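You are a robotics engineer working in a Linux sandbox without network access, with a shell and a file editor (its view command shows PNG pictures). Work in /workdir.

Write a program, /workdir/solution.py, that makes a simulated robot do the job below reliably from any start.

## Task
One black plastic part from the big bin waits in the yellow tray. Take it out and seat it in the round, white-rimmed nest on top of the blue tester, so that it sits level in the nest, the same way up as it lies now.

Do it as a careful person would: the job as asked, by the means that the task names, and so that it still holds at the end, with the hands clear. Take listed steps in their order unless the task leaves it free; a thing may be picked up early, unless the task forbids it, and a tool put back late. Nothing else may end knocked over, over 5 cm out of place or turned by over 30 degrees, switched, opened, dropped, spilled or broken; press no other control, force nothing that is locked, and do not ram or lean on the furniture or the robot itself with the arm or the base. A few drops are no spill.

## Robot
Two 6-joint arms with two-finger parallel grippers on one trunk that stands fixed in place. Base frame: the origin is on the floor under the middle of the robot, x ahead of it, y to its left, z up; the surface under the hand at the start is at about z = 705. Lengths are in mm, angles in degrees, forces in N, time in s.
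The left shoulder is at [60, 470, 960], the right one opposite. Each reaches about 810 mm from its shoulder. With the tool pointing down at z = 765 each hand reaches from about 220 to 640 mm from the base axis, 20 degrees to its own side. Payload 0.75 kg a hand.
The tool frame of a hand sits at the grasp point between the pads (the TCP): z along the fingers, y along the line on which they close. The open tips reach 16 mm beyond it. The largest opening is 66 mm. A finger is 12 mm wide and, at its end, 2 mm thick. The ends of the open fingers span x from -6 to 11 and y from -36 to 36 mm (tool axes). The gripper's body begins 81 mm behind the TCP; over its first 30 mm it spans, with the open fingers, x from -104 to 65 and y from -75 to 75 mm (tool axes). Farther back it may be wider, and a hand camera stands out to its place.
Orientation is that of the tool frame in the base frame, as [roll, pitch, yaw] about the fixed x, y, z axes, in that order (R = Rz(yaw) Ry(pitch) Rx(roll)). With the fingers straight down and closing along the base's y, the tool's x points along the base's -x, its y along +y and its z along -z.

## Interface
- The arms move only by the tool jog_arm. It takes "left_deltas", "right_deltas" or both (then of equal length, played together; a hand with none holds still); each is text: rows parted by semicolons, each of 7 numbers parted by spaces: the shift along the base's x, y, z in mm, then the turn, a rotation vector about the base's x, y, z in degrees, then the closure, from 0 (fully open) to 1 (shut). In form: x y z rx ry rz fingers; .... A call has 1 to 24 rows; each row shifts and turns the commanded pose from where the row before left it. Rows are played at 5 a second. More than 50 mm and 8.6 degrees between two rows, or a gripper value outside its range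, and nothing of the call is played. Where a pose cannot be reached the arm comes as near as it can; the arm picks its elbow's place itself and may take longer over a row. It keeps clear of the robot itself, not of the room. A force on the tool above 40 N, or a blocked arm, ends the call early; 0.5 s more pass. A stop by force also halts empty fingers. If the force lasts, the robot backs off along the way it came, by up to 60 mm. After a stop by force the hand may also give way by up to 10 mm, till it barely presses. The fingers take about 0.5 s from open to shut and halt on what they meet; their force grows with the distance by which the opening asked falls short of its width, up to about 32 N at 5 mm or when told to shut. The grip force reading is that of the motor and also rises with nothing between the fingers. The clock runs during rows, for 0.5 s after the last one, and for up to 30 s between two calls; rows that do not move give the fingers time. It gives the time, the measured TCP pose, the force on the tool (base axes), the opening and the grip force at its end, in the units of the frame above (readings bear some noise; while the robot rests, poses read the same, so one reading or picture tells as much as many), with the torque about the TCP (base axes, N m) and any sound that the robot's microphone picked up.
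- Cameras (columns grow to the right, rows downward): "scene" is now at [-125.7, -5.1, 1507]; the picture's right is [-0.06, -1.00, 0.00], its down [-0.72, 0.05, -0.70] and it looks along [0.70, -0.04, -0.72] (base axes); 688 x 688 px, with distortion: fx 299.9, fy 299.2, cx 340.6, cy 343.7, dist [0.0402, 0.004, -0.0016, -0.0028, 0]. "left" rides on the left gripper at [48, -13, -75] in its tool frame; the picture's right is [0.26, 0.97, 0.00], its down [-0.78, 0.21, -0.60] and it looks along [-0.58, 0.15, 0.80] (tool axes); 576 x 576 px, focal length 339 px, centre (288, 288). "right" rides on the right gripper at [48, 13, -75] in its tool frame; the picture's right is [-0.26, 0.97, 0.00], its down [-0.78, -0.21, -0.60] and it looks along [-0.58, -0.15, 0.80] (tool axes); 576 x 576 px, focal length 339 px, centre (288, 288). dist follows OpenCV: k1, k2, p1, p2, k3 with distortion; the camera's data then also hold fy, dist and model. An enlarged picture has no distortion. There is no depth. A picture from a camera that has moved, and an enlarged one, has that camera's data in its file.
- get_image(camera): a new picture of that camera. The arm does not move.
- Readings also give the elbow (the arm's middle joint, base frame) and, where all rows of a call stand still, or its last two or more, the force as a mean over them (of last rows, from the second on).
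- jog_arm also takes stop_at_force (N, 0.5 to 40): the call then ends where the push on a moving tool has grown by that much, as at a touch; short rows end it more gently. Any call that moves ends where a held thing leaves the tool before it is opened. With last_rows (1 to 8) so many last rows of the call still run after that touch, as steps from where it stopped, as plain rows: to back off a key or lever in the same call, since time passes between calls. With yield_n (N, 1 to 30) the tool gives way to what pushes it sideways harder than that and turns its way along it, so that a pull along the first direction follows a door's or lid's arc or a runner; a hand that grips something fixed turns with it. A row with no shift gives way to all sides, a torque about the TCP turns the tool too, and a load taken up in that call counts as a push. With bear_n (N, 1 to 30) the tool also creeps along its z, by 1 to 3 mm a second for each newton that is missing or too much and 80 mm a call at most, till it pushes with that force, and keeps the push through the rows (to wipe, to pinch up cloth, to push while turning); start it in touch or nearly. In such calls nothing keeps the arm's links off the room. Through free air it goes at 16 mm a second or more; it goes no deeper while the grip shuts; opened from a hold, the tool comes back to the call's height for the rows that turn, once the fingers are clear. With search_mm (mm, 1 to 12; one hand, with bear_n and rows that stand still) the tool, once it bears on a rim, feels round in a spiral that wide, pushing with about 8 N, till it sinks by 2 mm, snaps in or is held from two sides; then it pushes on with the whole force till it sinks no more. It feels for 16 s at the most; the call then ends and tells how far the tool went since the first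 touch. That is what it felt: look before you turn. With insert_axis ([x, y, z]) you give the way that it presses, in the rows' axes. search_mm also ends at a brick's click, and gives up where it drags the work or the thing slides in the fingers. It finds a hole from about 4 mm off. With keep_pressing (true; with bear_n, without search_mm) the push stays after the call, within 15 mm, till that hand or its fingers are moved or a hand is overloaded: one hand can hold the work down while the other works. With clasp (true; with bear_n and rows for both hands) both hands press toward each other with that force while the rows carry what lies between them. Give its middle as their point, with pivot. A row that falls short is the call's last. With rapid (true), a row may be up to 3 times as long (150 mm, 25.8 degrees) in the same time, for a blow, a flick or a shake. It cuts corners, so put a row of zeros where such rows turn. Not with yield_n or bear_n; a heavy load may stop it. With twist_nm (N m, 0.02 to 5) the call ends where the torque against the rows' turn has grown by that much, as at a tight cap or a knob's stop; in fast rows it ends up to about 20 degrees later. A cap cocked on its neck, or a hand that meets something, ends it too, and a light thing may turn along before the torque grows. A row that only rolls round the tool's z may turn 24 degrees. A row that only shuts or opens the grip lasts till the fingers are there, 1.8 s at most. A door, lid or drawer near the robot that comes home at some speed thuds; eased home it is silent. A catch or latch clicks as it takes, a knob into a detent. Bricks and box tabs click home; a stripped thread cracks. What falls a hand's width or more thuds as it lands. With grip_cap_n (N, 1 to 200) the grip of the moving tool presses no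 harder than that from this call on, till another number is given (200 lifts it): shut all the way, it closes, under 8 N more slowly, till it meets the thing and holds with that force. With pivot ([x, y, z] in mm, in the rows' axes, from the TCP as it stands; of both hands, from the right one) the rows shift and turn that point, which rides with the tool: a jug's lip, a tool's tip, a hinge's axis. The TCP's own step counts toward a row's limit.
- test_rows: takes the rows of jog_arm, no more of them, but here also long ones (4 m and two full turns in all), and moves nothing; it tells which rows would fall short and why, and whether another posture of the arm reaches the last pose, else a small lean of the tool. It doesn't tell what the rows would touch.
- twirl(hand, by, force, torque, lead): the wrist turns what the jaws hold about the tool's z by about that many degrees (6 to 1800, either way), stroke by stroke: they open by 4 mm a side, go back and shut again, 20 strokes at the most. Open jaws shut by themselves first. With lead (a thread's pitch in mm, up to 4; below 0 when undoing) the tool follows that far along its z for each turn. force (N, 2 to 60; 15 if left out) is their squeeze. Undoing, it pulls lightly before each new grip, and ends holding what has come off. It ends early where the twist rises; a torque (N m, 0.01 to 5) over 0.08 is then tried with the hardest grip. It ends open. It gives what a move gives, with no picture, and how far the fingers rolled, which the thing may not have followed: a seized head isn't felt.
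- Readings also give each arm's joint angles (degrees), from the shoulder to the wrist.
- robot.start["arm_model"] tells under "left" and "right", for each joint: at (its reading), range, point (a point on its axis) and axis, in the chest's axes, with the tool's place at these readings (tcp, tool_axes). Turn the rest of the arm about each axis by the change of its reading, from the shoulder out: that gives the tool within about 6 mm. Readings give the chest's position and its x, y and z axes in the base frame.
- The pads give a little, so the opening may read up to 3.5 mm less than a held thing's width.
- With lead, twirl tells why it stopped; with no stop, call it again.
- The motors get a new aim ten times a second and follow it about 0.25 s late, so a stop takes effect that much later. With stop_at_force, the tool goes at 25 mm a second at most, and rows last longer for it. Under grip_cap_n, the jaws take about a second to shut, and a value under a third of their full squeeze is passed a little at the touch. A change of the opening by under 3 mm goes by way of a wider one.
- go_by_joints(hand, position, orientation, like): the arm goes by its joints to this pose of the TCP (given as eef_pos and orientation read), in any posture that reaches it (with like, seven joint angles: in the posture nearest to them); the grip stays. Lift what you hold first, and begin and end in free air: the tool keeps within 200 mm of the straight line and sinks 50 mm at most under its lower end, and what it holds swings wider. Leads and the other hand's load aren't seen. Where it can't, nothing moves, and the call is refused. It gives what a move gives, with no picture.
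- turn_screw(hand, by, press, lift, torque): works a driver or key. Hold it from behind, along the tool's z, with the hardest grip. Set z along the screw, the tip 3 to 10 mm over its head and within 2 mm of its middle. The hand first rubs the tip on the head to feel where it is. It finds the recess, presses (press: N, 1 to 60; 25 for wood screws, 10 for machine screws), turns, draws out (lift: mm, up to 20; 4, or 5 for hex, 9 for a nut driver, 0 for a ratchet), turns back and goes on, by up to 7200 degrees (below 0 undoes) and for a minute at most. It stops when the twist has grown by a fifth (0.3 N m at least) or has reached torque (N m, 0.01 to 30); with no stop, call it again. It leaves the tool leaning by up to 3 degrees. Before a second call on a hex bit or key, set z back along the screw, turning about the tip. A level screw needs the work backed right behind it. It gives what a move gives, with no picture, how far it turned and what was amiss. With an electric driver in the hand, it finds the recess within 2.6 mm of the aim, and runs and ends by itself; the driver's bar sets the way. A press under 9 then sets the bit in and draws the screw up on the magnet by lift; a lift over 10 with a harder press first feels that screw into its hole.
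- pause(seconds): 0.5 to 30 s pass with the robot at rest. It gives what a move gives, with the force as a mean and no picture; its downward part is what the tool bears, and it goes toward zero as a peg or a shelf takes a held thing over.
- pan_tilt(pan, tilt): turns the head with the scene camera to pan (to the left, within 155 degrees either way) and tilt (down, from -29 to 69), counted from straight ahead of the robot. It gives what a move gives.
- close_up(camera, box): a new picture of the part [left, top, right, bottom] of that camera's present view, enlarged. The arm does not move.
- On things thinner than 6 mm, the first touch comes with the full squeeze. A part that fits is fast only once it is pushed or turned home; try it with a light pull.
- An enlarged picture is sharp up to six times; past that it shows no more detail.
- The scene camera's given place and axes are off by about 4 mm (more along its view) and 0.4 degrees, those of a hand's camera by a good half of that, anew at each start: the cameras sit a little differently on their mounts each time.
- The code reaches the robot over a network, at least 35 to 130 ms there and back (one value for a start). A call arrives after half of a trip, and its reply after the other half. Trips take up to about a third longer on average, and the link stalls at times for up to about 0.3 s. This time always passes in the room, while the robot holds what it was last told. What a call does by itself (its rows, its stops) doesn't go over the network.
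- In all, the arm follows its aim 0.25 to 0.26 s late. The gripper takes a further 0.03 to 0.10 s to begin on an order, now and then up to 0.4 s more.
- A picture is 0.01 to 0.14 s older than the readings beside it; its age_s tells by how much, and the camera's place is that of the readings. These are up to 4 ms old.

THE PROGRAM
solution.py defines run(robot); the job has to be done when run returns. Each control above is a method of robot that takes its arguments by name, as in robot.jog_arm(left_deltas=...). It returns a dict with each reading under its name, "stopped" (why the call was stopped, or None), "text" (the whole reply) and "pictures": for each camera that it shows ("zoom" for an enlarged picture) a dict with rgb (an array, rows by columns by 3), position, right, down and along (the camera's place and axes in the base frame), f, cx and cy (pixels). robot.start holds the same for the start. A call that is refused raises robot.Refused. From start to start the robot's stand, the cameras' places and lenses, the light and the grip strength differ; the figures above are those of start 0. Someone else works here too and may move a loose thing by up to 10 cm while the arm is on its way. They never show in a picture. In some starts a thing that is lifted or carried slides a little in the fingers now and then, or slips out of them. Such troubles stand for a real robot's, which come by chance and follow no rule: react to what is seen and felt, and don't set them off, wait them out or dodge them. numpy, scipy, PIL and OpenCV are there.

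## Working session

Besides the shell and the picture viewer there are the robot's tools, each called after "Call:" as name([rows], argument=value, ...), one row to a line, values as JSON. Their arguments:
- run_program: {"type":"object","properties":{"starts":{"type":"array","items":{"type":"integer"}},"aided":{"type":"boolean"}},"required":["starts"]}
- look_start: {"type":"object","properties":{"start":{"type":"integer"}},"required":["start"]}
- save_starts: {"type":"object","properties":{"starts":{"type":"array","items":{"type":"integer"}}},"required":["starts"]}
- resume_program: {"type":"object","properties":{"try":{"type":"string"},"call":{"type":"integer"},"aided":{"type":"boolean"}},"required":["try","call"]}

Start 0 reads:
time_s: 0.0
left_eef_pos: [339.9, 98.0, 988.6]
left_orientation: [179.3, -0.4, 179.9]
left_force: [-0.2, 0.0, 0.6]
left_torque: [-0.06, -0.03, 0.01]
left_finger_gap: 66.1
left_grasp_force: 0.1
left_joint angles: [53.1, 22.5, 0.0, 72.5, 0.0, 85.8, 52.9]
left_elbow: [162.1, 333.9, 1213.8]
right_eef_pos: [349.5, -229.8, 1039.0]
right_orientation: [-179.7, -0.4, -180.0]
right_force: [-0.5, -0.7, -0.6]
right_torque: [-0.02, 0.01, 0.0]
right_finger_gap: 66.1
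right_grasp_force: 0.0
right_joint angles: [39.7, 3.7, 0.0, 89.5, 0.0, 87.3, 39.7]
right_elbow: [120.2, -420.0, 1256.1]
chest position: [0.1, 0.0, 960.0]
chest axes: [[1.0, -0.0002, 0.0], [0.0002, 1.0, 0.0], [0.0, 0.0, 1.0]]
head pan, tilt: [-3.6, 45.8]
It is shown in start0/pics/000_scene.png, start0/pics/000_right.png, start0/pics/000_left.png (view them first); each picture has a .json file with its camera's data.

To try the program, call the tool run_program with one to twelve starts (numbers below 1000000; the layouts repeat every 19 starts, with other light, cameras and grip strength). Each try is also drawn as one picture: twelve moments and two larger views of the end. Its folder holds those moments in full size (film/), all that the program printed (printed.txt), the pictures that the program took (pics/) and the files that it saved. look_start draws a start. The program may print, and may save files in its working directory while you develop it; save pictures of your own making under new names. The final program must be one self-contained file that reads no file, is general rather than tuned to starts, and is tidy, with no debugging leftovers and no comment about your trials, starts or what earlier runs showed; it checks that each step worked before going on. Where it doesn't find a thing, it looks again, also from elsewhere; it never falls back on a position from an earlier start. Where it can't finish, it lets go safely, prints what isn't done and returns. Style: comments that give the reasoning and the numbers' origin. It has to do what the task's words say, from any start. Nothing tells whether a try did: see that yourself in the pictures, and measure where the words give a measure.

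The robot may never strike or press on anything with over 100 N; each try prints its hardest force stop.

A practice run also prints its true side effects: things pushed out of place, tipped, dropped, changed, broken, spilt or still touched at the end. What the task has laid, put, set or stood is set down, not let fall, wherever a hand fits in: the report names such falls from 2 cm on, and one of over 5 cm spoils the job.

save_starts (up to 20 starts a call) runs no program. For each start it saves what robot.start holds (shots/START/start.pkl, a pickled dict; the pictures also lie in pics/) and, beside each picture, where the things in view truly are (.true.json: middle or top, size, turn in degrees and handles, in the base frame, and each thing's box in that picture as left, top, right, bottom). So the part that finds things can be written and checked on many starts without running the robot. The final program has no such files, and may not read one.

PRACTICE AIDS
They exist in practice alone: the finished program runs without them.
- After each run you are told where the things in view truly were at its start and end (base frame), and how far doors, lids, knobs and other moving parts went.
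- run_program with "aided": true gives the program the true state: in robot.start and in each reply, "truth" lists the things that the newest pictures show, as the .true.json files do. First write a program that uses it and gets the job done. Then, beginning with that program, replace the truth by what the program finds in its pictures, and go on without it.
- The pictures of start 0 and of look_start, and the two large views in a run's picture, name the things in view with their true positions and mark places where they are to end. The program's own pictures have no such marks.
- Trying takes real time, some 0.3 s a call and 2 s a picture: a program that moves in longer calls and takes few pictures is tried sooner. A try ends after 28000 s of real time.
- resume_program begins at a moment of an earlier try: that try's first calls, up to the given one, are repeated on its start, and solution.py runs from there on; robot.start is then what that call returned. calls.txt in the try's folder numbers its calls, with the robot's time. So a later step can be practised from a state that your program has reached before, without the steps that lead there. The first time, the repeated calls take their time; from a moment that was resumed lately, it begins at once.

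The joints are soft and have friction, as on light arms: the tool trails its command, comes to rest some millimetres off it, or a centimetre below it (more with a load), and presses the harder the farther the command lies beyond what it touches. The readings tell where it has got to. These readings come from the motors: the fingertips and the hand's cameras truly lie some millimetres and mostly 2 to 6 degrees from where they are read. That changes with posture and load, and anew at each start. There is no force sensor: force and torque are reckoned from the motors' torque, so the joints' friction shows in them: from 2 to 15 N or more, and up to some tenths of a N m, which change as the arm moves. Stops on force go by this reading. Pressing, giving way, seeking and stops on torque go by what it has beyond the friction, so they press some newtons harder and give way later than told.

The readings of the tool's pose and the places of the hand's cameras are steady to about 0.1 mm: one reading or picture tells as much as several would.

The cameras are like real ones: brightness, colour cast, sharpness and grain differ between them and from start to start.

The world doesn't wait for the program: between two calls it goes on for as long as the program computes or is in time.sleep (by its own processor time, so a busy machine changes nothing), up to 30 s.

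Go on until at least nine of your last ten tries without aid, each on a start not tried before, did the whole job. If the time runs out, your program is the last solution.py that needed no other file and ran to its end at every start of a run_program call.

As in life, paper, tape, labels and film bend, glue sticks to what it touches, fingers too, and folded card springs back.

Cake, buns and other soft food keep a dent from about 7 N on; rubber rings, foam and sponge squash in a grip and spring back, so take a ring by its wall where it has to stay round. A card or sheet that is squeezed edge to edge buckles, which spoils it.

```bash
cd /workdir; ls -laR . | head -50; cat start0/pics/*.json; nproc; free -g; python3 -c "import cv2, scipy, numpy; print(cv2.__version__, scipy.__version__, numpy.__version__)"
```

```text
.:
total 16
drwxr-xr-x  4 agent agent 4096 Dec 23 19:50 .
drwxr-xr-x 22 root  root  4096 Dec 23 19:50 ..
drwxr-xr-x  2 agent agent 4096 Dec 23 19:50 pics
drwxr-xr-x  3 agent agent 4096 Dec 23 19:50 start0

./pics:
total 8
drwxr-xr-x 2 agent agent 4096 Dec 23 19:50 .
drwxr-xr-x 4 agent agent 4096 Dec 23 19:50 ..

./start0:
total 12
drwxr-xr-x 3 agent agent 4096 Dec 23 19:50 .
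drwxr-xr-x 4 agent agent 4096 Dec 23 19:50 ..
drwxr-xr-x 2 agent agent 4096 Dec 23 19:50 pics

./start0/pics:
total 1492
drwxr-xr-x 2 agent agent   4096 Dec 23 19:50 .
drwxr-xr-x 3 agent agent   4096 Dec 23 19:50 ..
-rw-r--r-- 1 agent agent    194 Jan  1  1970 000_left.json
-rw-r--r-- 1 agent agent 424834 Jan  1  1970 000_left.png
-rw-r--r-- 1 agent agent    196 Jan  1  1970 000_right.json
-rw-r--r-- 1 agent agent 505866 Jan  1  1970 000_right.png
-rw-r--r-- 1 agent agent    274 Jan  1  1970 000_scene.json
-rw-r--r-- 1 agent agent 573065 Jan  1  1970 000_scene.png
{"position": [292.3, 84.8, 1063.2], "right": [-0.2543, 0.967, 0.0129], "down": [0.7807, 0.1974, 0.5929], "along": [0.5708, 0.1608, -0.8052], "f": 339.3, "cx": 288.0, "cy": 288.0, "age_s": 0.044}{"position": [302.8, -217.4, 1114.0], "right": [0.2562, 0.9666, -0.008], "down": [0.7803, -0.202, 0.5919], "along": [0.5705, -0.1579, -0.806], "f": 339.3, "cx": 288.0, "cy": 288.0, "age_s": 0.025}{"position": [-125.7, -5.1, 1507.0], "right": [-0.0636, -0.998, 0.0], "down": [-0.7154, 0.0456, -0.6972], "along": [0.6958, -0.0444, -0.7168], "f": 299.9, "cx": 340.6, "cy": 343.7, "fy": 299.2, "dist": [0.0402, 0.004, -0.0016, -0.0028, 0], "model": "radial", "age_s": 0.034}2
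               total        used        free      shared  buff/cache   available
Mem:               3           0           3           0           0           3
Swap:              0           0           0
4.12.0 1.16.1 2.3.5
```

View /workdir/start0/pics/000_scene.png

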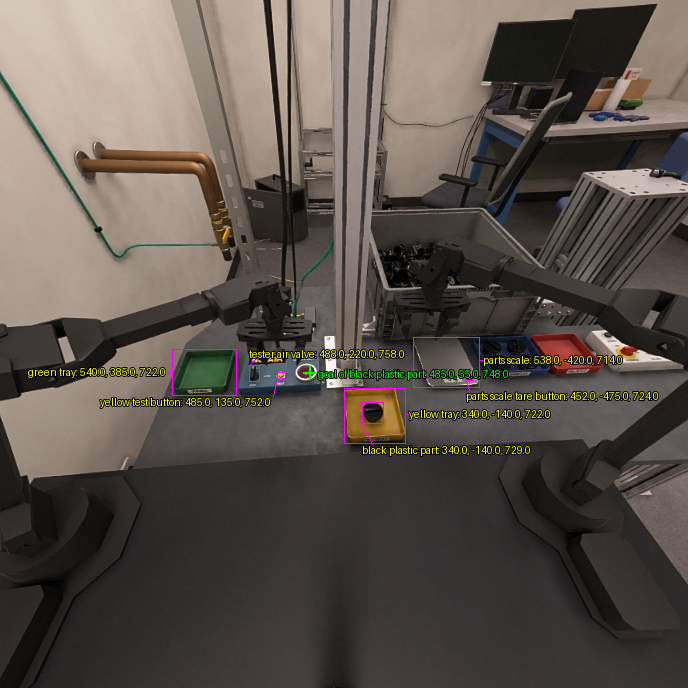

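View /workdir/start0/pics/000_right.png

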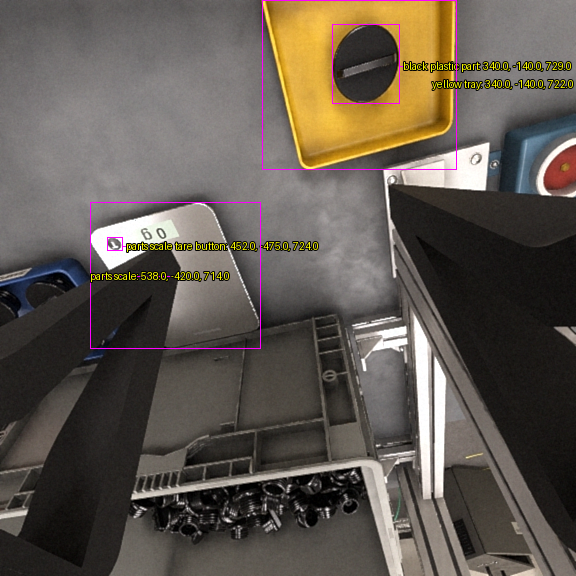

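View /workdir/start0/pics/000_left.png

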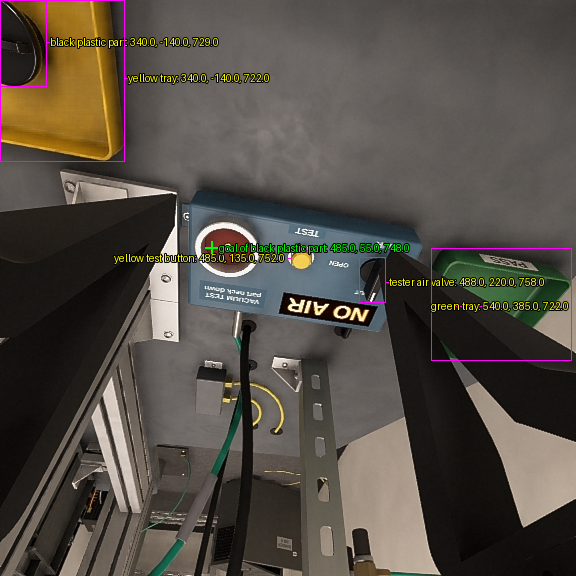

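Call:
save_starts(starts=[0,1,2,3,4,5,6,7,8,9,10,11,12,13,14,15,16,17,18])

```text
shots/0: start.pkl, pics/000_scene.true.json, pics/000_right.true.json, pics/000_left.true.json
shots/1: start.pkl, pics/000_scene.true.json, pics/000_right.true.json, pics/000_left.true.json
shots/2: start.pkl, pics/000_scene.true.json, pics/000_right.true.json, pics/000_left.true.json
shots/3: start.pkl, pics/000_scene.true.json, pics/000_right.true.json, pics/000_left.true.json
shots/4: start.pkl, pics/000_scene.true.json, pics/000_right.true.json, pics/000_left.true.json
shots/5: start.pkl, pics/000_scene.true.json, pics/000_right.true.json, pics/000_left.true.json
shots/6: start.pkl, pics/000_scene.true.json, pics/000_right.true.json, pics/000_left.true.json
shots/7: start.pkl, pics/000_scene.true.json, pics/000_right.true.json, pics/000_left.true.json
shots/8: start.pkl, pics/000_scene.true.json, pics/000_right.true.json, pics/000_left.true.json
shots/9: start.pkl, pics/000_scene.true.json, pics/000_right.true.json, pics/000_left.true.json
shots/10: start.pkl, pics/000_scene.true.json, pics/000_right.true.json, pics/000_left.true.json
shots/11: start.pkl, pics/000_scene.true.json, pics/000_right.true.json, pics/000_left.true.json
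shots/12: start.pkl, pics/000_scene.true.json, pics/000_right.true.json, pics/000_left.true.json
shots/13: start.pkl, pics/000_scene.true.json, pics/000_right.true.json, pics/000_left.true.json
shots/14: start.pkl, pics/000_scene.true.json, pics/000_right.true.json, pics/000_left.true.json
shots/15: start.pkl, pics/000_scene.true.json, pics/000_right.true.json, pics/000_left.true.json
shots/16: start.pkl, pics/000_scene.true.json, pics/000_right.true.json, pics/000_left.true.json
shots/17: start.pkl, pics/000_scene.true.json, pics/000_right.true.json, pics/000_left.true.json
shots/18: start.pkl, pics/000_scene.true.json, pics/000_right.true.json, pics/000_left.true.json
```

```bash
cd /workdir; ls -R shots/0; cat shots/0/pics/000_scene.true.json; echo; python3 -c "
import pickle
s=pickle.load(open('shots/0/start.pkl','rb'))
for k,v in s.items():
    if k=='pictures':
        for c,p in v.items(): print(c,{a:(b if a!='rgb' else b.shape) for a,b in p.items()})
    else: print(k,':',v)
"
```

```text
shots/0:
pics
start.pkl

shots/0/pics:
000_left.json
000_left.png
000_left.true.json
000_right.json
000_right.png
000_right.true.json
000_scene.json
000_scene.png
000_scene.true.json
{"time_s": 0.0, "things": [{"name": "black plastic part", "centre": [340.0, -140.0, 729.0], "size": [62.0, 60.0, 40.0], "yaw": -90.0, "tilt": 0, "foot_top_z": [709.0, 749.0], "box": [362, 402, 383, 423]}, {"name": "tester nest", "top": [485.0, 55.0, 748.0], "size": [52.0, 52.0], "yaw": -90.0}, {"name": "yellow test button", "centre": [485.0, 135.0, 752.0], "handles": [[485.0, 135.0, 756.0]], "moves": "slides", "axis": [0.0, 0.0, -1.0], "now": -0.0, "shut_open": [0.0, 4.0], "box": [277, 372, 285, 378]}, {"name": "tester air valve", "centre": [488.0, 220.0, 758.0], "handles": [[487.0, 220.0, 763.0]],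 "moves": "turns", "axis": [0.0, 0.0, -1.0], "pivot": [487.0, 220.0, 745.0], "now": 0.0, "shut_open": [0.0, 90.0], "box": [249, 365, 259, 381]}, {"name": "yellow tray", "centre": [340.0, -140.0, 722.0], "size": [160.0, 160.0, 35.0], "yaw": -90.0, "tilt": 0, "foot_top_z": [705.0, 740.0], "box": [344, 388, 405, 443]}, {"name": "parts scale tare button", "centre": [452.0, -475.0, 724.0], "handles": [[452.0, -475.0, 726.0]], "moves": "slides", "axis": [0.0, 0.0, -1.0], "now": -0.0, "shut_open": [0.0, 2.0], "box": [466, 375, 472, 380]}, {"name": "parts scale", "centre": [538.0, -420.0, 714.0], "size": [170.0, 220.0, 18.0], "yaw": -90.0, "tilt": 0, "foot_top_z": [705.0, 723.0], "box": [413, 337, 479, 387]}, {"name": "green tray", "centre": [540.0, 385.0, 722.0], "size": [160.0, 160.0, 35.0], "yaw": -90.0, "tilt": 0, "foot_top_z": [705.0, 740.0], "box": [172, 349, 236, 395]}]}
stopped : None
text : time_s: 0.0
left_eef_pos: [339.9, 98.0, 988.6]
left_orientation: [179.3, -0.4, 179.9]
left_force: [-0.2, 0.0, 0.6]
left_torque: [-0.06, -0.03, 0.01]
left_finger_gap: 66.1
left_grasp_force: 0.1
left_joint angles: [53.1, 22.5, 0.0, 72.5, 0.0, 85.8, 52.9]
left_elbow: [162.1, 333.9, 1213.8]
right_eef_pos: [349.5, -229.8, 1039.0]
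right_orientation: [-179.7, -0.4, -180.0]
right_force: [-0.5, -0.7, -0.6]
right_torque: [-0.02, 0.01, 0.0]
right_finger_gap: 66.1
right_grasp_force: 0.0
right_joint angles: [39.7, 3.7, 0.0, 89.5, 0.0, 87.3, 39.7]
right_elbow: [120.2, -420.0, 1256.1]
chest position: [0.1, 0.0, 960.0]
chest axes: [[1.0, -0.0002, 0.0], [0.0002, 1.0, 0.0], [0.0, 0.0, 1.0]]
head pan, tilt: [-3.6, 45.8]
time_s : 0.0
left_eef_pos : [339.9, 98.0, 988.6]
left_orientation : [179.3, -0.4, 179.9]
left_force : [-0.2, 0.0, 0.6]
left_torque : [-0.06, -0.03, 0.01]
left_finger_gap : 66.1
left_grasp_force : 0.1
left_joint angles : [53.1, 22.5, 0.0, 72.5, 0.0, 85.8, 52.9]
left_elbow : [162.1, 333.9, 1213.8]
right_eef_pos : [349.5, -229.8, 1039.0]
right_orientation : [-179.7, -0.4, -180.0]
right_force : [-0.5, -0.7, -0.6]
right_torque : [-0.02, 0.01, 0.0]
right_finger_gap : 66.1
right_grasp_force : 0.0
right_joint angles : [39.7, 3.7, 0.0, 89.5, 0.0, 87.3, 39.7]
right_elbow : [120.2, -420.0, 1256.1]
chest position : [0.1, 0.0, 960.0]
chest axes : [[1.0, -0.0002, 0.0], [0.0002, 1.0, 0.0], [0.0, 0.0, 1.0]]
head pan, tilt : [-3.6, 45.8]
scene {'position': array([-125.7,   -5.1, 1507. ]), 'right': array([-0.0636, -0.998 ,  0.    ]), 'down': array([-0.7154,  0.0456, -0.6972]), 'along': array([ 0.6958, -0.0444, -0.7168]), 'f': 299.9, 'cx': 340.6, 'cy': 343.7, 'fy': 299.2, 'dist': array([ 0.0402,  0.004 , -0.0016, -0.0028,  0.    ]), 'model': 'radial', 'age_s': 0.034, 'rgb': (688, 688, 3)}
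right {'position': array([ 302.8, -217.4, 1114. ]), 'right': array([ 0.2562,  0.9666, -0.008 ]), 'down': array([ 0.7803, -0.202 ,  0.5919]), 'along': array([ 0.5705, -0.1579, -0.806 ]), 'f': 339.3, 'cx': 288.0, 'cy': 288.0, 'age_s': 0.025, 'rgb': (576, 576, 3)}
left {'position': array([ 292.3,   84.8, 1063.2]), 'right': array([-0.2543,  0.967 ,  0.0129]), 'down': array([0.7807, 0.1974, 0.5929]), 'along': array([ 0.5708,  0.1608, -0.8052]), 'f': 339.3, 'cx': 288.0, 'cy': 288.0, 'age_s': 0.044, 'rgb': (576, 576, 3)}
arm_model : {'left': {'at': [53.06, 22.46, 0.0, 72.54, -0.04, 85.82, 52.91], 'range': [[-175.0, 175.0], [-104.0, 70.0], [0.0, 0.0], [2.0, 178.0], [-175.0, 175.0], [-105.0, 126.0], [-175.0, 175.0]], 'point': [[60.0, 470.0, -48.0], [60.0, 470.0, 0.0], [60.0, 470.0, 0.0], [162.0, 334.4, 254.5], [281.7, 175.1, 237.0], [341.6, 95.5, 228.3], [340.7, 96.8, 123.6]], 'axis': [[0.0, 0.0, -1.0], [0.7993, 0.601, 0.0], [0.0, 0.0, 0.0], [0.7993, 0.601, 0.0], [-0.5987, 0.7962, 0.0872], [0.7993, 0.6009, 0.0007], [0.0081, -0.0119, 0.9999]], 'slides': [False, False, False, False, False, False, False], 'tcp': [340.0, 97.9, 28.6], 'tool_axes': [[-1.0, 0.0019, 0.0073], [0.002, 0.9999, 0.0119], [-0.0073, 0.0119, -0.9999]]}, 'right': {'at': [39.68, 3.67, 0.0, 89.55, 0.03, 87.35, 39.67], 'range': [[-175.0, 175.0], [-104.0, 70.0], [0.0, 0.0], [2.0, 178.0], [-175.0, 175.0], [-105.0, 126.0], [-175.0, 175.0]], 'point': [[60.0, -470.0, -48.1], [60.0, -470.0, 0.0], [60.0, -470.0, 0.0], [120.5, -419.8, 295.6], [274.2, -292.3, 284.3], [351.1, -228.5, 278.7], [350.2, -229.1, 174.0]], 'axis': [[0.0, 0.0, 1.0], [-0.6385, 0.7696, 0.0], [0.0, 0.0, 0.0], [-0.6385, 0.7696, 0.0], [0.7684, 0.6375, -0.0562], [-0.6385, 0.7696, 0.0006], [-0.008, -0.0059, -1.0]], 'slides': [False, False, False, False, False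, False, False], 'tcp': [349.5, -229.7, 79.0], 'tool_axes': [[-1.0, 0.0007, 0.0072], [0.0006, 1.0, -0.0059], [-0.0072, -0.0059, -1.0]]}}
```

```bash
cd /workdir; python3 -c "
import pickle,json
for i in range(19):
    s=pickle.load(open(f'shots/{i}/start.pkl','rb'))
    T={}
    for c in ['scene','left','right']:
        for t in json.load(open(f'shots/{i}/pics/000_{c}.true.json'))['things']: T[t['name']]=t
    p=T['black plastic part'];n=T.get('tester nest');y=T['yellow tray']
    print(i,'part',p['centre'],p['size'],p['yaw'],p['tilt'],p['foot_top_z'],'| nest',n and (n['top'],n['size'],n['yaw']),'| tray',y['centre'],y['yaw'],y['size'])
    print('     ',s['left_eef_pos'],s['right_eef_pos'],s['pictures']['scene']['position'],s['head pan, tilt'],s['chest position'],s['pictures']['scene']['f'],s['pictures']['left']['f'],s['pictures']['right']['f'], s['arm_model']['left']['point'][1])
"
python3 -c "
from PIL import Image
ims=[Image.open(f'/workdir/shots/{i}/pics/000_scene.png').crop((120,220,688,500)) for i in range(19)]
W,H=ims[0].size
for k,(a,b) in enumerate([(0,10),(10,19)]):
    M=Image.new('RGB',(W*2,H*5))
    for j,i in enumerate(range(a,b)): M.paste(ims[i],((j%2)*W,(j//2)*H))
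    M.save(f'/workdir/pics/scenes{k}.png')
"
```

```text
0 part [340.0, -140.0, 729.0] [62.0, 60.0, 40.0] -90.0 0 [709.0, 749.0] | nest ([485.0, 55.0, 748.0], [52.0, 52.0], -90.0) | tray [340.0, -140.0, 722.0] -90.0 [160.0, 160.0, 35.0]
      [339.9, 98.0, 988.6] [349.5, -229.8, 1039.0] [-125.7   -5.1 1507. ] [-3.6, 45.8] [0.1, 0.0, 960.0] 299.9 339.3 339.3 [60.0, 470.0, 0.0]
1 part [290.0, -40.0, 729.0] [62.0, 60.0, 40.0] -90.0 0 [709.0, 749.0] | nest ([435.0, 155.0, 748.0], [52.0, 52.0], -90.0) | tray [290.0, -40.0, 722.0] -90.0 [160.0, 160.0, 35.0]
      [446.6, 305.7, 971.7] [333.1, -118.9, 1043.9] [-128.     4.3 1503.2] [3.2, 48.5] [-0.2, -0.1, 960.1] 287.2 339.3 339.3 [60.0, 470.0, 0.0]
2 part [340.0, -90.0, 729.0] [62.0, 60.0, 40.0] -90.0 0 [709.0, 749.0] | nest ([485.0, 105.0, 748.0], [52.0, 52.0], -90.0) | tray [340.0, -90.0, 722.0] -90.0 [160.0, 160.0, 35.0]
      [390.2, 150.0, 957.3] [329.3, -130.7, 1003.6] [-132.6   11.6 1497.8] [8.8, 52.6] [0.1, 0.1, 960.2] 293.5 339.3 339.3 [60.0, 470.0, 0.0]
3 part [390.0, -90.0, 729.0] [62.0, 60.0, 40.0] -90.0 0 [709.0, 749.0] | nest ([535.0, 105.0, 748.0], [52.0, 52.0], -90.0) | tray [390.0, -90.0, 722.0] -90.0 [160.0, 160.0, 35.0]
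      [371.0, 193.9, 1021.4] [326.0, -138.0, 1007.3] [-1.2270e+02  4.0000e-01  1.5121e+03] [0.3, 42.3] [0.1, 0.0, 960.0] 302.8 339.3 339.3 [60.0, 470.0, 0.0]
4 part [340.0, -140.0, 729.0] [62.0, 60.0, 40.0] -90.0 0 [709.0, 749.0] | nest ([485.0, 55.0, 748.0], [52.0, 52.0], -90.0) | tray [340.0, -140.0, 722.0] -90.0 [160.0, 160.0, 35.0]
      [280.6, 72.9, 1047.0] [314.1, -163.9, 1048.9] [-127.5   15.7 1506.2] [11.1, 46.4] [0.1, 0.1, 959.9] 307.8 339.3 339.3 [60.0, 470.0, 0.0]
5 part [290.0, -40.0, 729.0] [62.0, 60.0, 40.0] -90.0 0 [709.0, 749.0] | nest ([435.0, 155.0, 748.0], [52.0, 52.0], -90.0) | tray [290.0, -40.0, 722.0] -90.0 [160.0, 160.0, 35.0]
      [419.3, 230.3, 1003.9] [334.6, -116.6, 1053.8] [-128.2   16.2 1505.2] [11.6, 47.1] [-0.2, -0.1, 960.0] 329.8 339.3 339.3 [60.0, 470.0, 0.0]
6 part [340.0, -90.0, 729.0] [62.0, 60.0, 40.0] -90.0 0 [709.0, 749.0] | nest ([485.0, 105.0, 748.0], [52.0, 52.0], -90.0) | tray [340.0, -90.0, 722.0] -90.0 [160.0, 160.0, 35.0]
      [335.7, 113.4, 995.4] [327.1, -135.6, 993.6] [-1.2420e+02 -6.0000e-01  1.5092e+03] [-0.4, 44.3] [-0.1, -0.1, 959.9] 327.0 339.3 339.3 [60.0, 470.0, 0.0]
7 part [390.0, -90.0, 729.0] [62.0, 60.0, 40.0] -90.0 0 [709.0, 749.0] | nest ([535.0, 105.0, 748.0], [52.0, 52.0], -90.0) | tray [390.0, -90.0, 722.0] -90.0 [160.0, 160.0, 35.0]
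      [376.5, 181.8, 995.1] [337.5, -107.2, 1007.0] [-131.1    6.4 1498.8] [4.9, 51.8] [-0.0, 0.1, 960.0] 337.3 339.3 339.3 [60.0, 470.0, 0.0]
8 part [340.0, -140.0, 729.0] [62.0, 60.0, 40.0] -90.0 0 [709.0, 749.0] | nest ([485.0, 55.0, 748.0], [52.0, 52.0], -90.0) | tray [340.0, -140.0, 722.0] -90.0 [160.0, 160.0, 35.0]
      [328.2, 133.2, 1003.5] [346.2, -234.8, 1058.2] [-138.8  -14.  1491. ] [-11.6, 57.9] [-0.1, -0.1, 960.1] 255.2 339.3 339.3 [60.0, 470.0, 0.0]
9 part [290.0, -40.0, 729.0] [62.0, 60.0, 40.0] -90.0 0 [709.0, 749.0] | nest ([435.0, 155.0, 748.0], [52.0, 52.0], -90.0) | tray [290.0, -40.0, 722.0] -90.0 [160.0, 160.0, 35.0]
      [432.6, 270.4, 1001.7] [283.2, -59.2, 957.1] [-135.9  -12.  1493.6] [-9.6, 55.7] [0.0, -0.1, 959.8] 275.0 339.3 339.3 [60.0, 470.0, 0.0]
10 part [340.0, -90.0, 729.0] [62.0, 60.0, 40.0] -90.0 0 [709.0, 749.0] | nest ([485.0, 105.0, 748.0], [52.0, 52.0], -90.0) | tray [340.0, -90.0, 722.0] -90.0 [160.0, 160.0, 35.0]
      [374.0, 187.4, 989.0] [394.4, -136.5, 970.0] [-134.    22.7 1499.2] [17.3, 51.5] [0.0, 0.2, 960.1] 260.6 339.3 339.3 [60.0, 470.0, 0.0]
11 part [390.0, -90.0, 729.0] [62.0, 60.0, 40.0] -90.0 0 [709.0, 749.0] | nest ([535.0, 105.0, 748.0], [52.0, 52.0], -90.0) | tray [390.0, -90.0, 722.0] -90.0 [160.0, 160.0, 35.0]
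      [326.1, 139.7, 1055.8] [396.7, -131.5, 972.4] [-133.9    7.7 1495.5] [6.0, 54.3] [0.1, 0.2, 960.0] 255.9 339.3 339.3 [60.0, 470.0, 0.0]
12 part [290.0, -40.0, 729.0] [62.0, 60.0, 40.0] -90.0 0 [709.0, 749.0] | nest ([435.0, 155.0, 748.0], [52.0, 52.0], -90.0) | tray [290.0, -40.0, 722.0] -90.0 [160.0, 160.0, 35.0]
      [423.8, 325.6, 1021.5] [333.8, -117.7, 981.8] [-133.6   12.8 1496.7] [9.9, 53.4] [-0.2, 0.0, 960.0] 339.2 339.3 339.3 [60.0, 470.0, 0.0]
13 part [340.0, -90.0, 729.0] [62.0, 60.0, 40.0] -90.0 0 [709.0, 749.0] | nest ([485.0, 105.0, 748.0], [52.0, 52.0], -90.0) | tray [340.0, -90.0, 722.0] -90.0 [160.0, 160.0, 35.0]
      [273.4, 96.8, 1056.9] [383.5, -166.0, 953.2] [-144.6   15.7 1485.7] [14.0, 62.5] [-0.1, -0.0, 960.1] 308.7 339.3 339.3 [60.0, 470.0, 0.0]
14 part [390.0, -90.0, 729.0] [62.0, 60.0, 40.0] -90.0 0 [709.0, 749.0] | nest ([535.0, 105.0, 748.0], [52.0, 52.0], -90.0) | tray [390.0, -90.0, 722.0] -90.0 [160.0, 160.0, 35.0]
      [333.2, 119.6, 1025.2] [334.3, -116.8, 1045.7] [-123.2    9.3 1512.1] [6.3, 42.3] [0.1, 0.1, 959.9] 316.8 339.3 339.3 [60.0, 470.0, 0.0]
15 part [340.0, -90.0, 729.0] [62.0, 60.0, 40.0] -90.0 0 [709.0, 749.0] | nest ([485.0, 105.0, 748.0], [52.0, 52.0], -90.0) | tray [340.0, -90.0, 722.0] -90.0 [160.0, 160.0, 35.0]
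      [333.6, 119.4, 1009.8] [326.8, -136.0, 1058.4] [-142.2    5.3 1486.4] [4.6, 61.9] [-0.1, 0.1, 960.1] 303.4 339.3 339.3 [60.0, 470.0, 0.0]
16 part [390.0, -90.0, 729.0] [62.0, 60.0, 40.0] -90.0 0 [709.0, 749.0] | nest ([535.0, 105.0, 748.0], [52.0, 52.0], -90.0) | tray [390.0, -90.0, 722.0] -90.0 [160.0, 160.0, 35.0]
      [330.9, 126.1, 1055.2] [326.7, -136.5, 1013.1] [-135.2   21.2 1497.2] [16.4, 53.0] [-0.1, -0.1, 960.1] 256.3 339.3 339.3 [60.0, 470.0, 0.0]
17 part [340.0, -90.0, 729.0] [62.0, 60.0, 40.0] -90.0 0 [709.0, 749.0] | nest ([485.0, 105.0, 748.0], [52.0, 52.0], -90.0) | tray [340.0, -90.0, 722.0] -90.0 [160.0, 160.0, 35.0]
      [363.7, 206.5, 1020.6] [329.1, -131.4, 1032.1] [-137.7   20.7 1494. ] [16.6, 55.4] [-0.0, 0.1, 960.0] 296.2 339.3 339.3 [60.0, 470.0, 0.0]
18 part [390.0, -90.0, 729.0] [62.0, 60.0, 40.0] -90.0 0 [709.0, 749.0] | nest ([535.0, 105.0, 748.0], [52.0, 52.0], -90.0) | tray [390.0, -90.0, 722.0] -90.0 [160.0, 160.0, 35.0]
      [326.9, 136.0, 1055.0] [371.3, -192.0, 992.4] [-1.3240e+02  1.0000e-01  1.4968e+03] [0.1, 53.3] [0.0, -0.0, 960.0] 345.2 339.3 339.3 [60.0, 470.0, 0.0]
```

View /workdir/pics/scenes0.png

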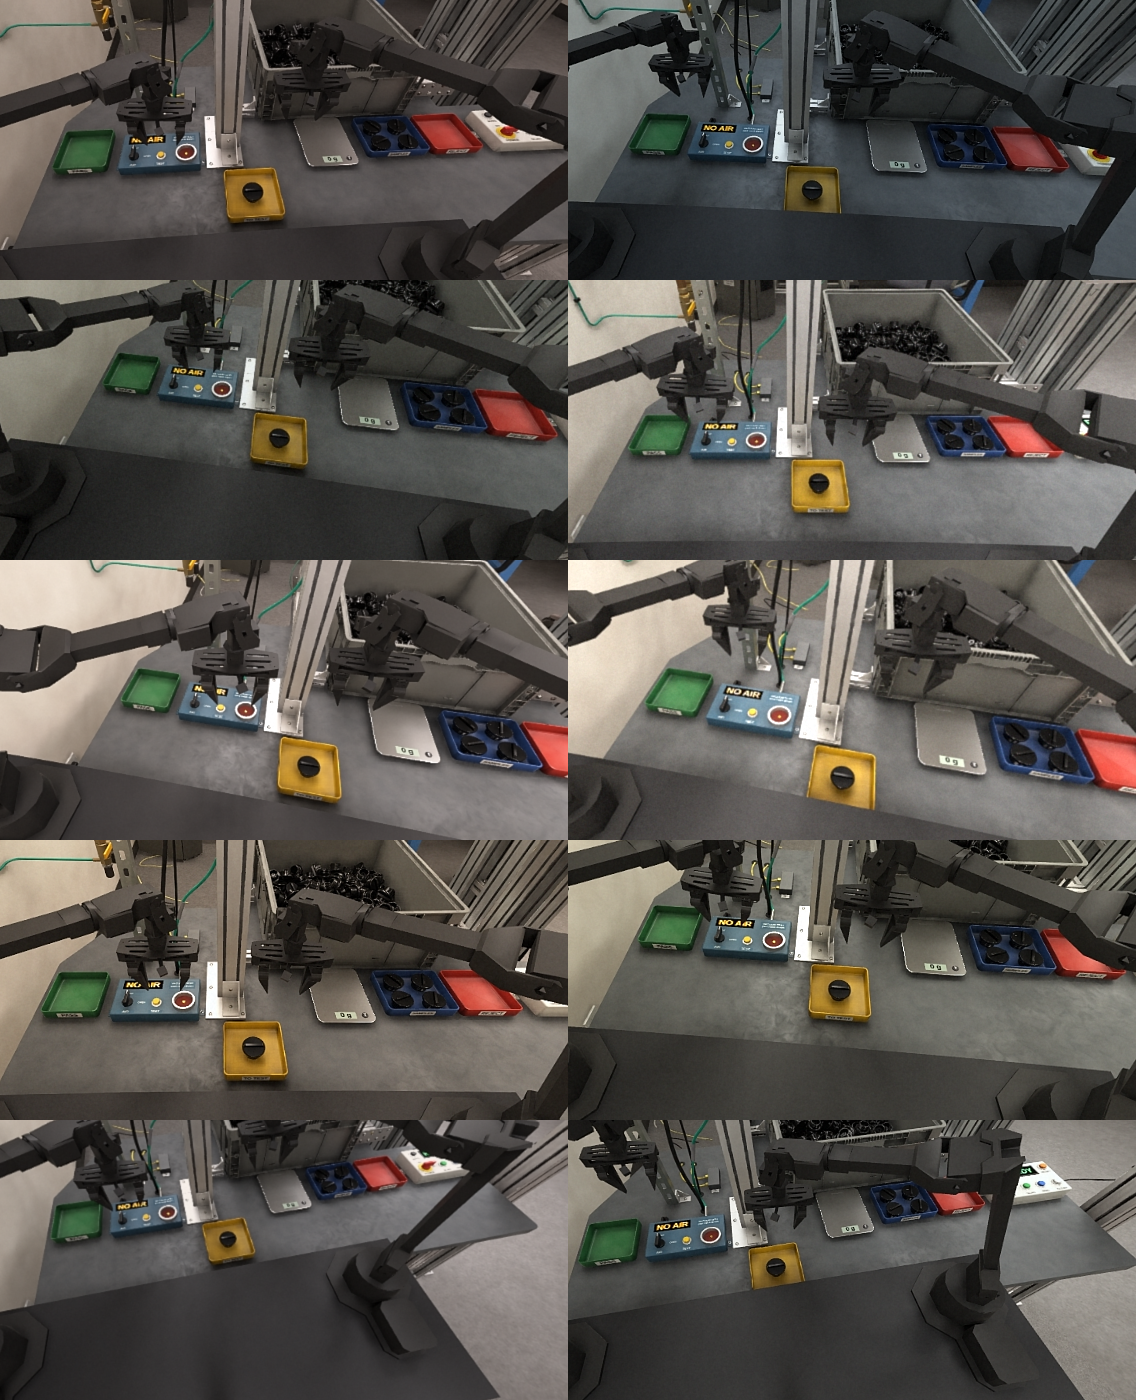

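View /workdir/pics/scenes1.png

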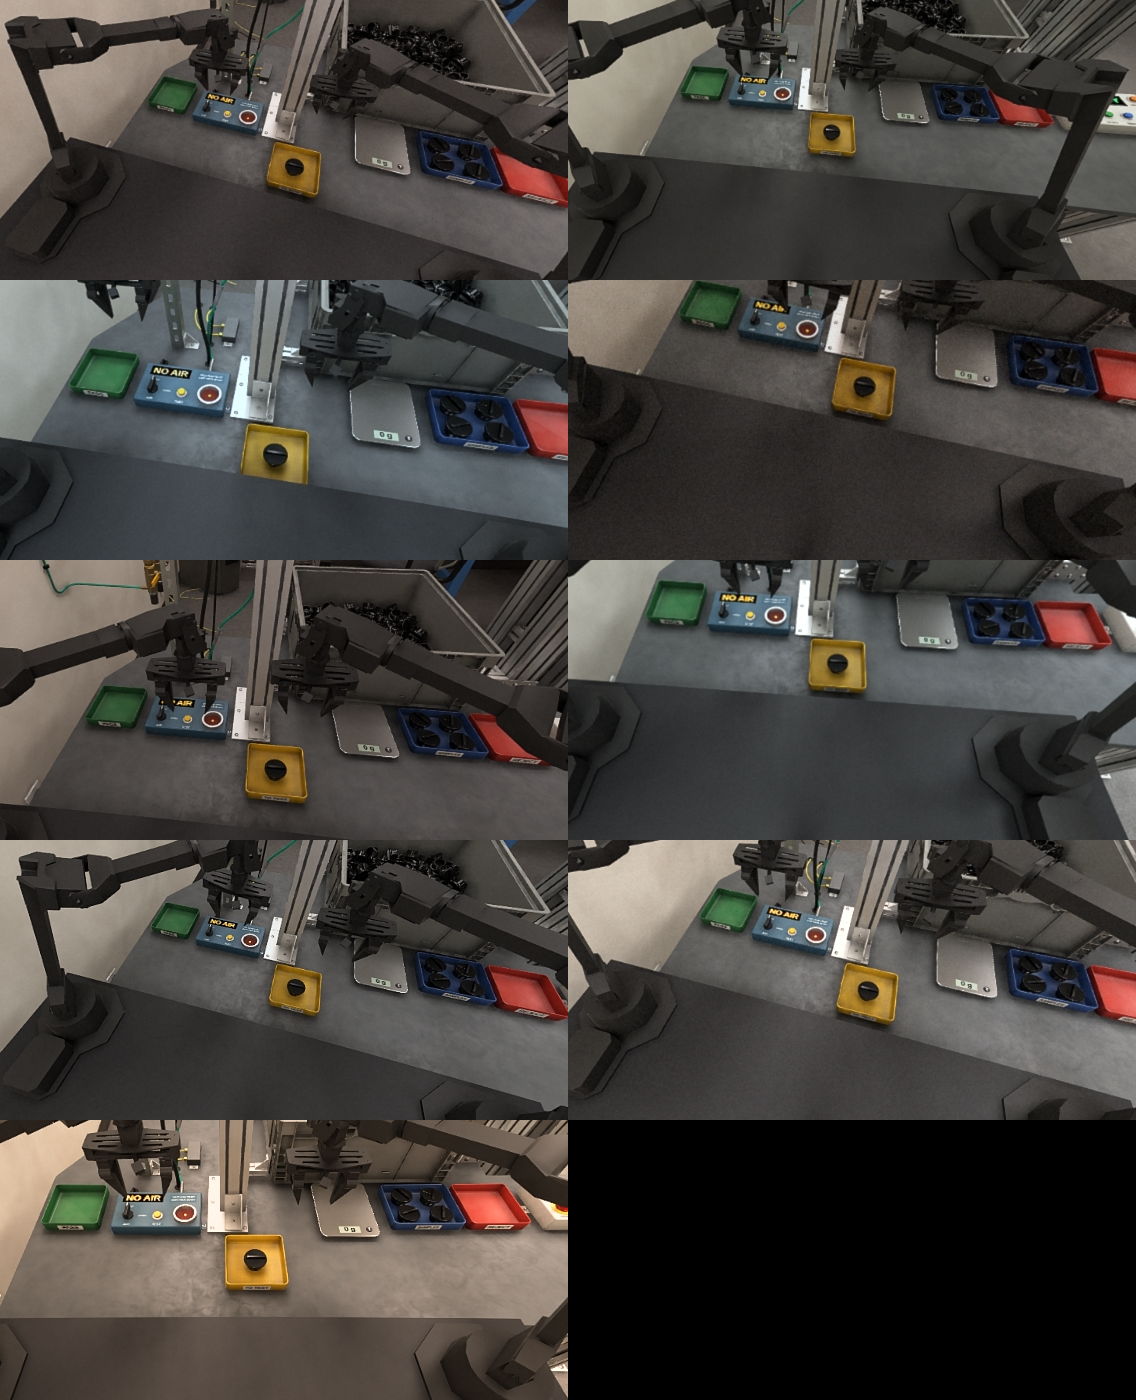

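```bash
cd /workdir; cat > solution.py <<'EOF'
import numpy as np, cv2
from PIL import Image
def run(robot):
    s=robot.start
    print([m for m in dir(robot) if not m.startswith('_')])
    def save(r,name):
        for k,p in r['pictures'].items():
            print(name,k,{a:(b if a!='rgb' else b.shape) for a,b in p.items()})
    r=robot.close_up(camera='scene',box=[335,378,415,458]); save(r,'a'); print(r['text']); print(r.keys())
    r=robot.close_up(camera='scene',box=[270,335,350,415]); save(r,'b')
    r=robot.close_up(camera='right',box=[305,5,425,125]); save(r,'c')
    r=robot.close_up(camera='left',box=[170,190,290,310]); save(r,'d')
    r=robot.close_up(camera='right',box=[230,460,350,576]); save(r,'e')
    r=robot.close_up(camera='scene',box=[470,320,550,400]); save(r,'f')
    r=robot.jog_arm(left_deltas='0 0 0 0 0 0 1;0 0 0 0 0 0 1;0 0 0 0 0 0 1'); save(r,'g'); print(r['text']); print(r.keys())
    print(robot.test_rows(left_deltas='0 -238 0 0 0 0 0;0 0 -240 0 0 0 0'))
    print(robot.test_rows(right_deltas='0 285 0 0 0 0 0;136 0 -280 0 0 0 0'))
EOF
```

```text
(no output)
```

Call:
run_program(starts=[0], aided=true)

```text
start 0: the program ran to its end; ended at 2 s after 9 calls; force stops 0; side effects: none; picture: runs/002_start0/film.png
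truly, at the start (base frame, mm): black plastic part middle [340.0, -140.0, 729.0], turned -90.0 degrees; tester nest top [485.0, 55.0, 748.0], turned -90.0 degrees; yellow test button middle [485.0, 135.0, 752.0], slid to -0.0 (shut 0.0, open 4.0); tester air valve middle [488.0, 220.0, 758.0], turned to 0.0 degrees (shut 0.0, open 90.0); yellow tray middle [340.0, -140.0, 722.0], turned -90.0 degrees; parts scale tare button middle [452.0, -475.0, 724.0], slid to -0.0 (shut 0.0, open 2.0); parts scale middle [538.0, -420.0, 714.0], turned -90.0 degrees; green tray middle [540.0, 385.0, 722.0], turned -90.0 degrees
truly, at the end (base frame, mm): black plastic part middle [340.0, -140.0, 729.0], turned -90.0 degrees; tester nest top [485.0, 55.0, 748.0], turned -90.0 degrees; yellow test button middle [485.0, 135.0, 752.0], slid to -0.0 (shut 0.0, open 4.0); tester air valve middle [488.0, 220.0, 758.0], turned to 0.0 degrees (shut 0.0, open 90.0); yellow tray middle [340.0, -140.0, 722.0], turned -90.0 degrees; parts scale tare button middle [452.0, -475.0, 724.0], slid to -0.0 (shut 0.0, open 2.0); parts scale middle [538.0, -420.0, 714.0], turned -90.0 degrees; green tray middle [540.0, 385.0, 722.0], turned -90.0 degrees
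truly, parts that move: yellow test button slides from 0 (shut) to 4 (open) mm: -0 at the start, -0 to -0 on the way, -0 at the end; tester air valve turns from 0 (shut) to 90 (open) degrees: 0 at the start, 0 to 0 on the way, 0 at the end; parts scale tare button slides from 0 (shut) to 2 (open) mm: -0 at the start, -0 to -0 on the way, -0 at the end
 'shut_open': [0.0, 4.0]}, {'name': 'tester air valve', 'centre': [488.0, 220.0, 758.0], 'handles': [[487.0, 220.0, 763.0]], 'moves': 'turns', 'axis': [0.0, 0.0, -1.0], 'pivot': [487.0, 220.0, 745.0], 'now': 0.0, 'shut_open': [0.0, 90.0]}, {'name': 'yellow tray', 'centre': [340.0, -140.0, 722.0], 'size': [160.0, 160.0, 35.0], 'yaw': -90.0, 'tilt': 0, 'foot_top_z': [705.0, 740.0]}, {'name': 'parts scale tare button', 'centre': [452.0, -475.0, 724.0], 'handles': [[452.0, -475.0, 726.0]], 'moves': 'slides', 'axis': [0.0, 0.0, -1.0], 'now': -0.0, 'shut_open': [0.0, 2.0]}, {'name': 'parts scale', 'centre': [538.0, -420.0, 714.0], 'size': [170.0, 220.0, 18.0], 'yaw': -90.0, 'tilt': 0, 'foot_top_z': [705.0, 723.0]}, {'name': 'green tray', 'centre': [540.0, 385.0, 722.0], 'size': [160.0, 160.0, 35.0], 'yaw': -90.0, 'tilt': 0, 'foot_top_z': [705.0, 740.0]}], 'pictures': {}}
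{'stopped': None, 'text': 'right hand would fall short: row 1, 2 (row 1: the arm is stretched; short by 79.0 mm and 0.0 degrees; no clear posture reaches the last pose from here)', 'right hand would fall short': 'row 1, 2 (row 1: the arm is stretched; short by 79.0 mm and 0.0 degrees; no clear posture reaches the last pose from here)', 'truth': [{'name': 'black plastic part', 'centre': [340.0, -140.0, 729.0], 'size': [62.0, 60.0, 40.0], 'yaw': -90.0, 'tilt': 0, 'foot_top_z': [709.0, 749.0]}, {'name': 'tester nest', 'top': [485.0, 55.0, 748.0], 'size': [52.0, 52.0], 'yaw': -90.0}, {'name': 'yellow test button', 'centre': [485.0, 135.0, 752.0], 'handles': [[485.0, 135.0, 756.0]], 'moves': 'slides', 'axis': [0.0, 0.0, -1.0], 'now': -0.0, 'shut_open': [0.0, 4.0]}, {'name': 'tester air valve', 'centre': [488.0, 220.0, 758.0], 'handles': [[487.0, 220.0, 763.0]], 'moves': 'turns', 'axis': [0.0, 0.0, -1.0], 'pivot': [487.0, 220.0, 745.0], 'now': 0.0, 'shut_open': [0.0, 90.0]}, {'name': 'yellow tray', 'centre': [340.0, -140.0, 722.0], 'size': [160.0, 160.0, 35.0], 'yaw': -90.0, 'tilt': 0, 'foot_top_z': [705.0, 740.0]}, {'name': 'parts scale tare button', 'centre': [452.0, -475.0, 724.0], 'handles': [[452.0, -475.0, 726.0]], 'moves': 'slides', 'axis': [0.0, 0.0, -1.0], 'now': -0.0, 'shut_open': [0.0, 2.0]}, {'name': 'parts scale', 'centre': [538.0, -420.0, 714.0], 'size': [170.0, 220.0, 18.0], 'yaw': -90.0, 'tilt': 0, 'foot_top_z': [705.0, 723.0]}, {'name': 'green tray', 'centre': [540.0, 385.0, 722.0], 'size': [160.0, 160.0, 35.0], 'yaw': -90.0, 'tilt': 0, 'foot_top_z': [705.0, 740.0]}], 'pictures': {}}
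```

```bash
cd /workdir; ls -R runs/002_start0; cut -c1-700 runs/002_start0/printed.txt; cat runs/002_start0/calls.txt
```

```text
runs/002_start0:
calls.txt
film
film.png
pics
printed.txt
solution.py

runs/002_start0/film:
00_0s.png
01_0s.png
02_0s.png
03_0s.png
04_0s.png
05_0s.png
06_2s.png
07_2s.png
08_2s.png
09_2s.png
10_2s.png
11_2s.png

runs/002_start0/pics:
000_left.json
000_left.png
000_right.json
000_right.png
000_scene.json
000_scene.png
001_zoom.json
001_zoom.png
002_zoom.json
002_zoom.png
003_zoom.json
003_zoom.png
004_zoom.json
004_zoom.png
005_zoom.json
005_zoom.png
006_zoom.json
006_zoom.png
['Refused', 'start']
a zoom {'position': array([-125.7,   -5.1, 1507. ]), 'right': array([-0.0634, -0.998 ,  0.    ]), 'down': array([-0.7154,  0.0455, -0.6972]), 'along': array([ 0.6958, -0.0442, -0.7168]), 'f': 2579.9, 'cx': 47.8, 'cy': -294.8, 'age_s': 0.024, 'rgb': (688, 688, 3)}
8.60 times; it has an f, cx and cy of its own
dict_keys(['stopped', 'text', '8.60 times; it has an f, cx and cy of its own', 'truth', 'pictures'])
b zoom {'position': array([-125.7,   -5.1, 1507. ]), 'right': array([-0.0634, -0.998 ,  0.    ]), 'down': array([-0.7154,  0.0454, -0.6972]), 'along': array([ 0.6958, -0.0442, -0.7168]), 'f': 2574.9, 'cx': 605.2, 'cy': 75.0, 'age_s': 0.047, 'rgb': (688, 688, 3)}
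c zoom {'position': array([ 302.9, -217.5, 1113.9]), 'right': array([ 0.2558,  0.9667, -0.0089]), 'down': array([ 0.7798, -0.2009,  0.593 ]), 'along': array([ 0.5714, -0.1586, -0.8052]), 'f': 1628.6, 'cx': -81.6, 'cy': 1358.4, 'age_s': 0.027, 'rgb': (576, 576, 3)}
d zoom {'position': array([ 292.3,   84.9, 1063.2]), 'right': array([-0.2544,  0.967 ,  0.0128]), 'down': array([0.7806, 0.1975, 0.5929]), 'along': array([ 0.5708,  0.1609, -0.8052]), 'f': 1628.6, 'cx': 566.4, 'cy': 470.4, 'age_s': 0.026, 'rgb': (576, 576, 3)}
e zoom {'position': array([ 302.7, -217.4, 1113.8]), 'right': array([ 0.2551,  0.9669, -0.01  ]), 'down': array([ 0.7793, -0.1995,  0.5941]), 'along': array([ 0.5723, -0.1594, -0.8044]), 'f': 1628.6, 'cx': 278.4, 'cy': -806.4, 'age_s': 0.04, 'rgb': (576, 576, 3)}
f zoom {'position': array([-125.7,   -5.1, 1507. ]), 'right': array([-0.0634, -0.998 ,  0.    ]), 'down': array([-0.7154,  0.0455, -0.6972]), 'along': array([ 0.6958, -0.0442, -0.7168]), 'f': 2587.4, 'cx': -1102.6, 'cy': 203.0, 'age_s': 0.03, 'rgb': (688, 688, 3)}
time_s: 2.1
left_eef_pos: [339.8, 98.0, 988.6]
left_orientation: [179.3, -0.4, 179.9]
left_force: [-1.2, 1.1, -0.1]
left_mean force: [-0.67, 1.28, -0.34]
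left_torque: [-0.02, 0.07, 0.0]
left_finger_gap: 0.0
left_grasp_force: 25.0
left_joint angles: [53.1, 22.5, 0.0, 72.5, 0.0, 85.8, 52.9]
left_elbow: [162.1, 333.9, 1213.8]
right_eef_pos: [349.3, -229.1, 1039.3]
right_orientation: [-179.8, -0.5, -180.0]
right_force: [-3.3, -2.3, -2.5]
right_mean force: [-2.82, -1.88, -2.64]
right_torque: [0.04, -0.16, -0.02]
right_finger_gap: 66.1
right_grasp_force: 0.1
right_joint angles: [39.7, 3.7, 0.0, 89.5, 0.1, 87.4, 39.7]
right_elbow: [121.0, -419.9, 1256.0]
left joints allow a turn about the tool's z of: [220.0, -120.0]
chest position: [0.1, 0.0, 960.0]
chest axes: [[1.0, 0.0, 0.0], [0.0, 1.0, 0.0], [0.0, 0.0, 1.0]]
head pan, tilt: [-3.6, 45.8]
dict_keys(['stopped', 'text', 'time_s', 'left_eef_pos', 'left_orientation', 'left_force', 'left_mean force', 'left_torque', 'left_finger_gap', 'left_grasp_force', 'left_joint angles', 'left_elbow', 'right_eef_pos', 'right_orientation', 'right_force', 'right_mean force', 'right_torque', 'right_finger_gap', 'right_grasp_force', 'right_joint angles', 'right_elbow', "left joints allow a turn about the tool's z of", 'chest position', 'chest axes', 'head pan, tilt', 'truth', 'pictures'])
{'stopped': None, 'text': 'left hand would fall short: row 1, 2 (row 1: the arm is stretched; short by 129.0 mm and 0.0 degrees; no clear posture reaches the last pose from here)', 'left hand would fall short': 'row 1, 2 (row 1: the arm is stretched; short by 129.0 mm and 0.0 degrees; no clear posture reaches the last pose from here)', 'truth': [{'name': 'black plastic part', 'centre': [340.0, -140.0, 729.0], 'size': [62.0, 60.0, 40.0], 'yaw': -90.0, 'tilt': 0, 'foot_top_z': [709.0, 749.0]}, {'name': 'tester nest', 'top': [485.0, 55.0, 748.0], 'size': [52.0, 52.0], 'yaw': -90.0}, {'name': 'yellow test button', 'centre':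 [485.0, 135.0, 752.0], 'handles': [[485.0, 135.0, 756.0]], 'moves': 'sli
{'stopped': None, 'text': 'right hand would fall short: row 1, 2 (row 1: the arm is stretched; short by 79.0 mm and 0.0 degrees; no clear posture reaches the last pose from here)', 'right hand would fall short': 'row 1, 2 (row 1: the arm is stretched; short by 79.0 mm and 0.0 degrees; no clear posture reaches the last pose from here)', 'truth': [{'name': 'black plastic part', 'centre': [340.0, -140.0, 729.0], 'size': [62.0, 60.0, 40.0], 'yaw': -90.0, 'tilt': 0, 'foot_top_z': [709.0, 749.0]}, {'name': 'tester nest', 'top': [485.0, 55.0, 748.0], 'size': [52.0, 52.0], 'yaw': -90.0}, {'name': 'yellow test button', 'centre': [485.0, 135.0, 752.0], 'handles': [[485.0, 135.0, 756.0]], 'moves': 'sli
1 0.1 s close_up
2 0.2 s close_up
3 0.3 s close_up
4 0.3 s close_up
5 0.5 s close_up
6 0.5 s close_up
7 2.1 s jog_arm
8 2.2 s test_rows
9 2.3 s test_rows
```

```bash
cd /workdir; cat > mont.py <<'EOF'
import sys
from PIL import Image
import numpy as np
def mont(files,out,cols=3,size=500,gamma=1.0):
    rows=(len(files)+cols-1)//cols
    M=Image.new('RGB',(size*cols,size*rows))
    for j,f in enumerate(files):
        im=Image.open(f).convert('RGB') if isinstance(f,str) else Image.fromarray(f)
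        im=im.resize((size,int(size*im.size[1]/im.size[0])),Image.LANCZOS)
        if gamma!=1: im=Image.fromarray((255*(np.asarray(im)/255.)**gamma).astype('uint8'))
        M.paste(im,((j%cols)*size,(j//cols)*size))
    M.save(out)
if __name__=='__main__':
    mont(sys.argv[5:],sys.argv[1],int(sys.argv[2]),int(sys.argv[3]),float(sys.argv[4]))
EOF
python3 mont.py pics/m.png 3 520 0.6 runs/002_start0/pics/00[1-6]_zoom.png
```

```text
(no output)
```

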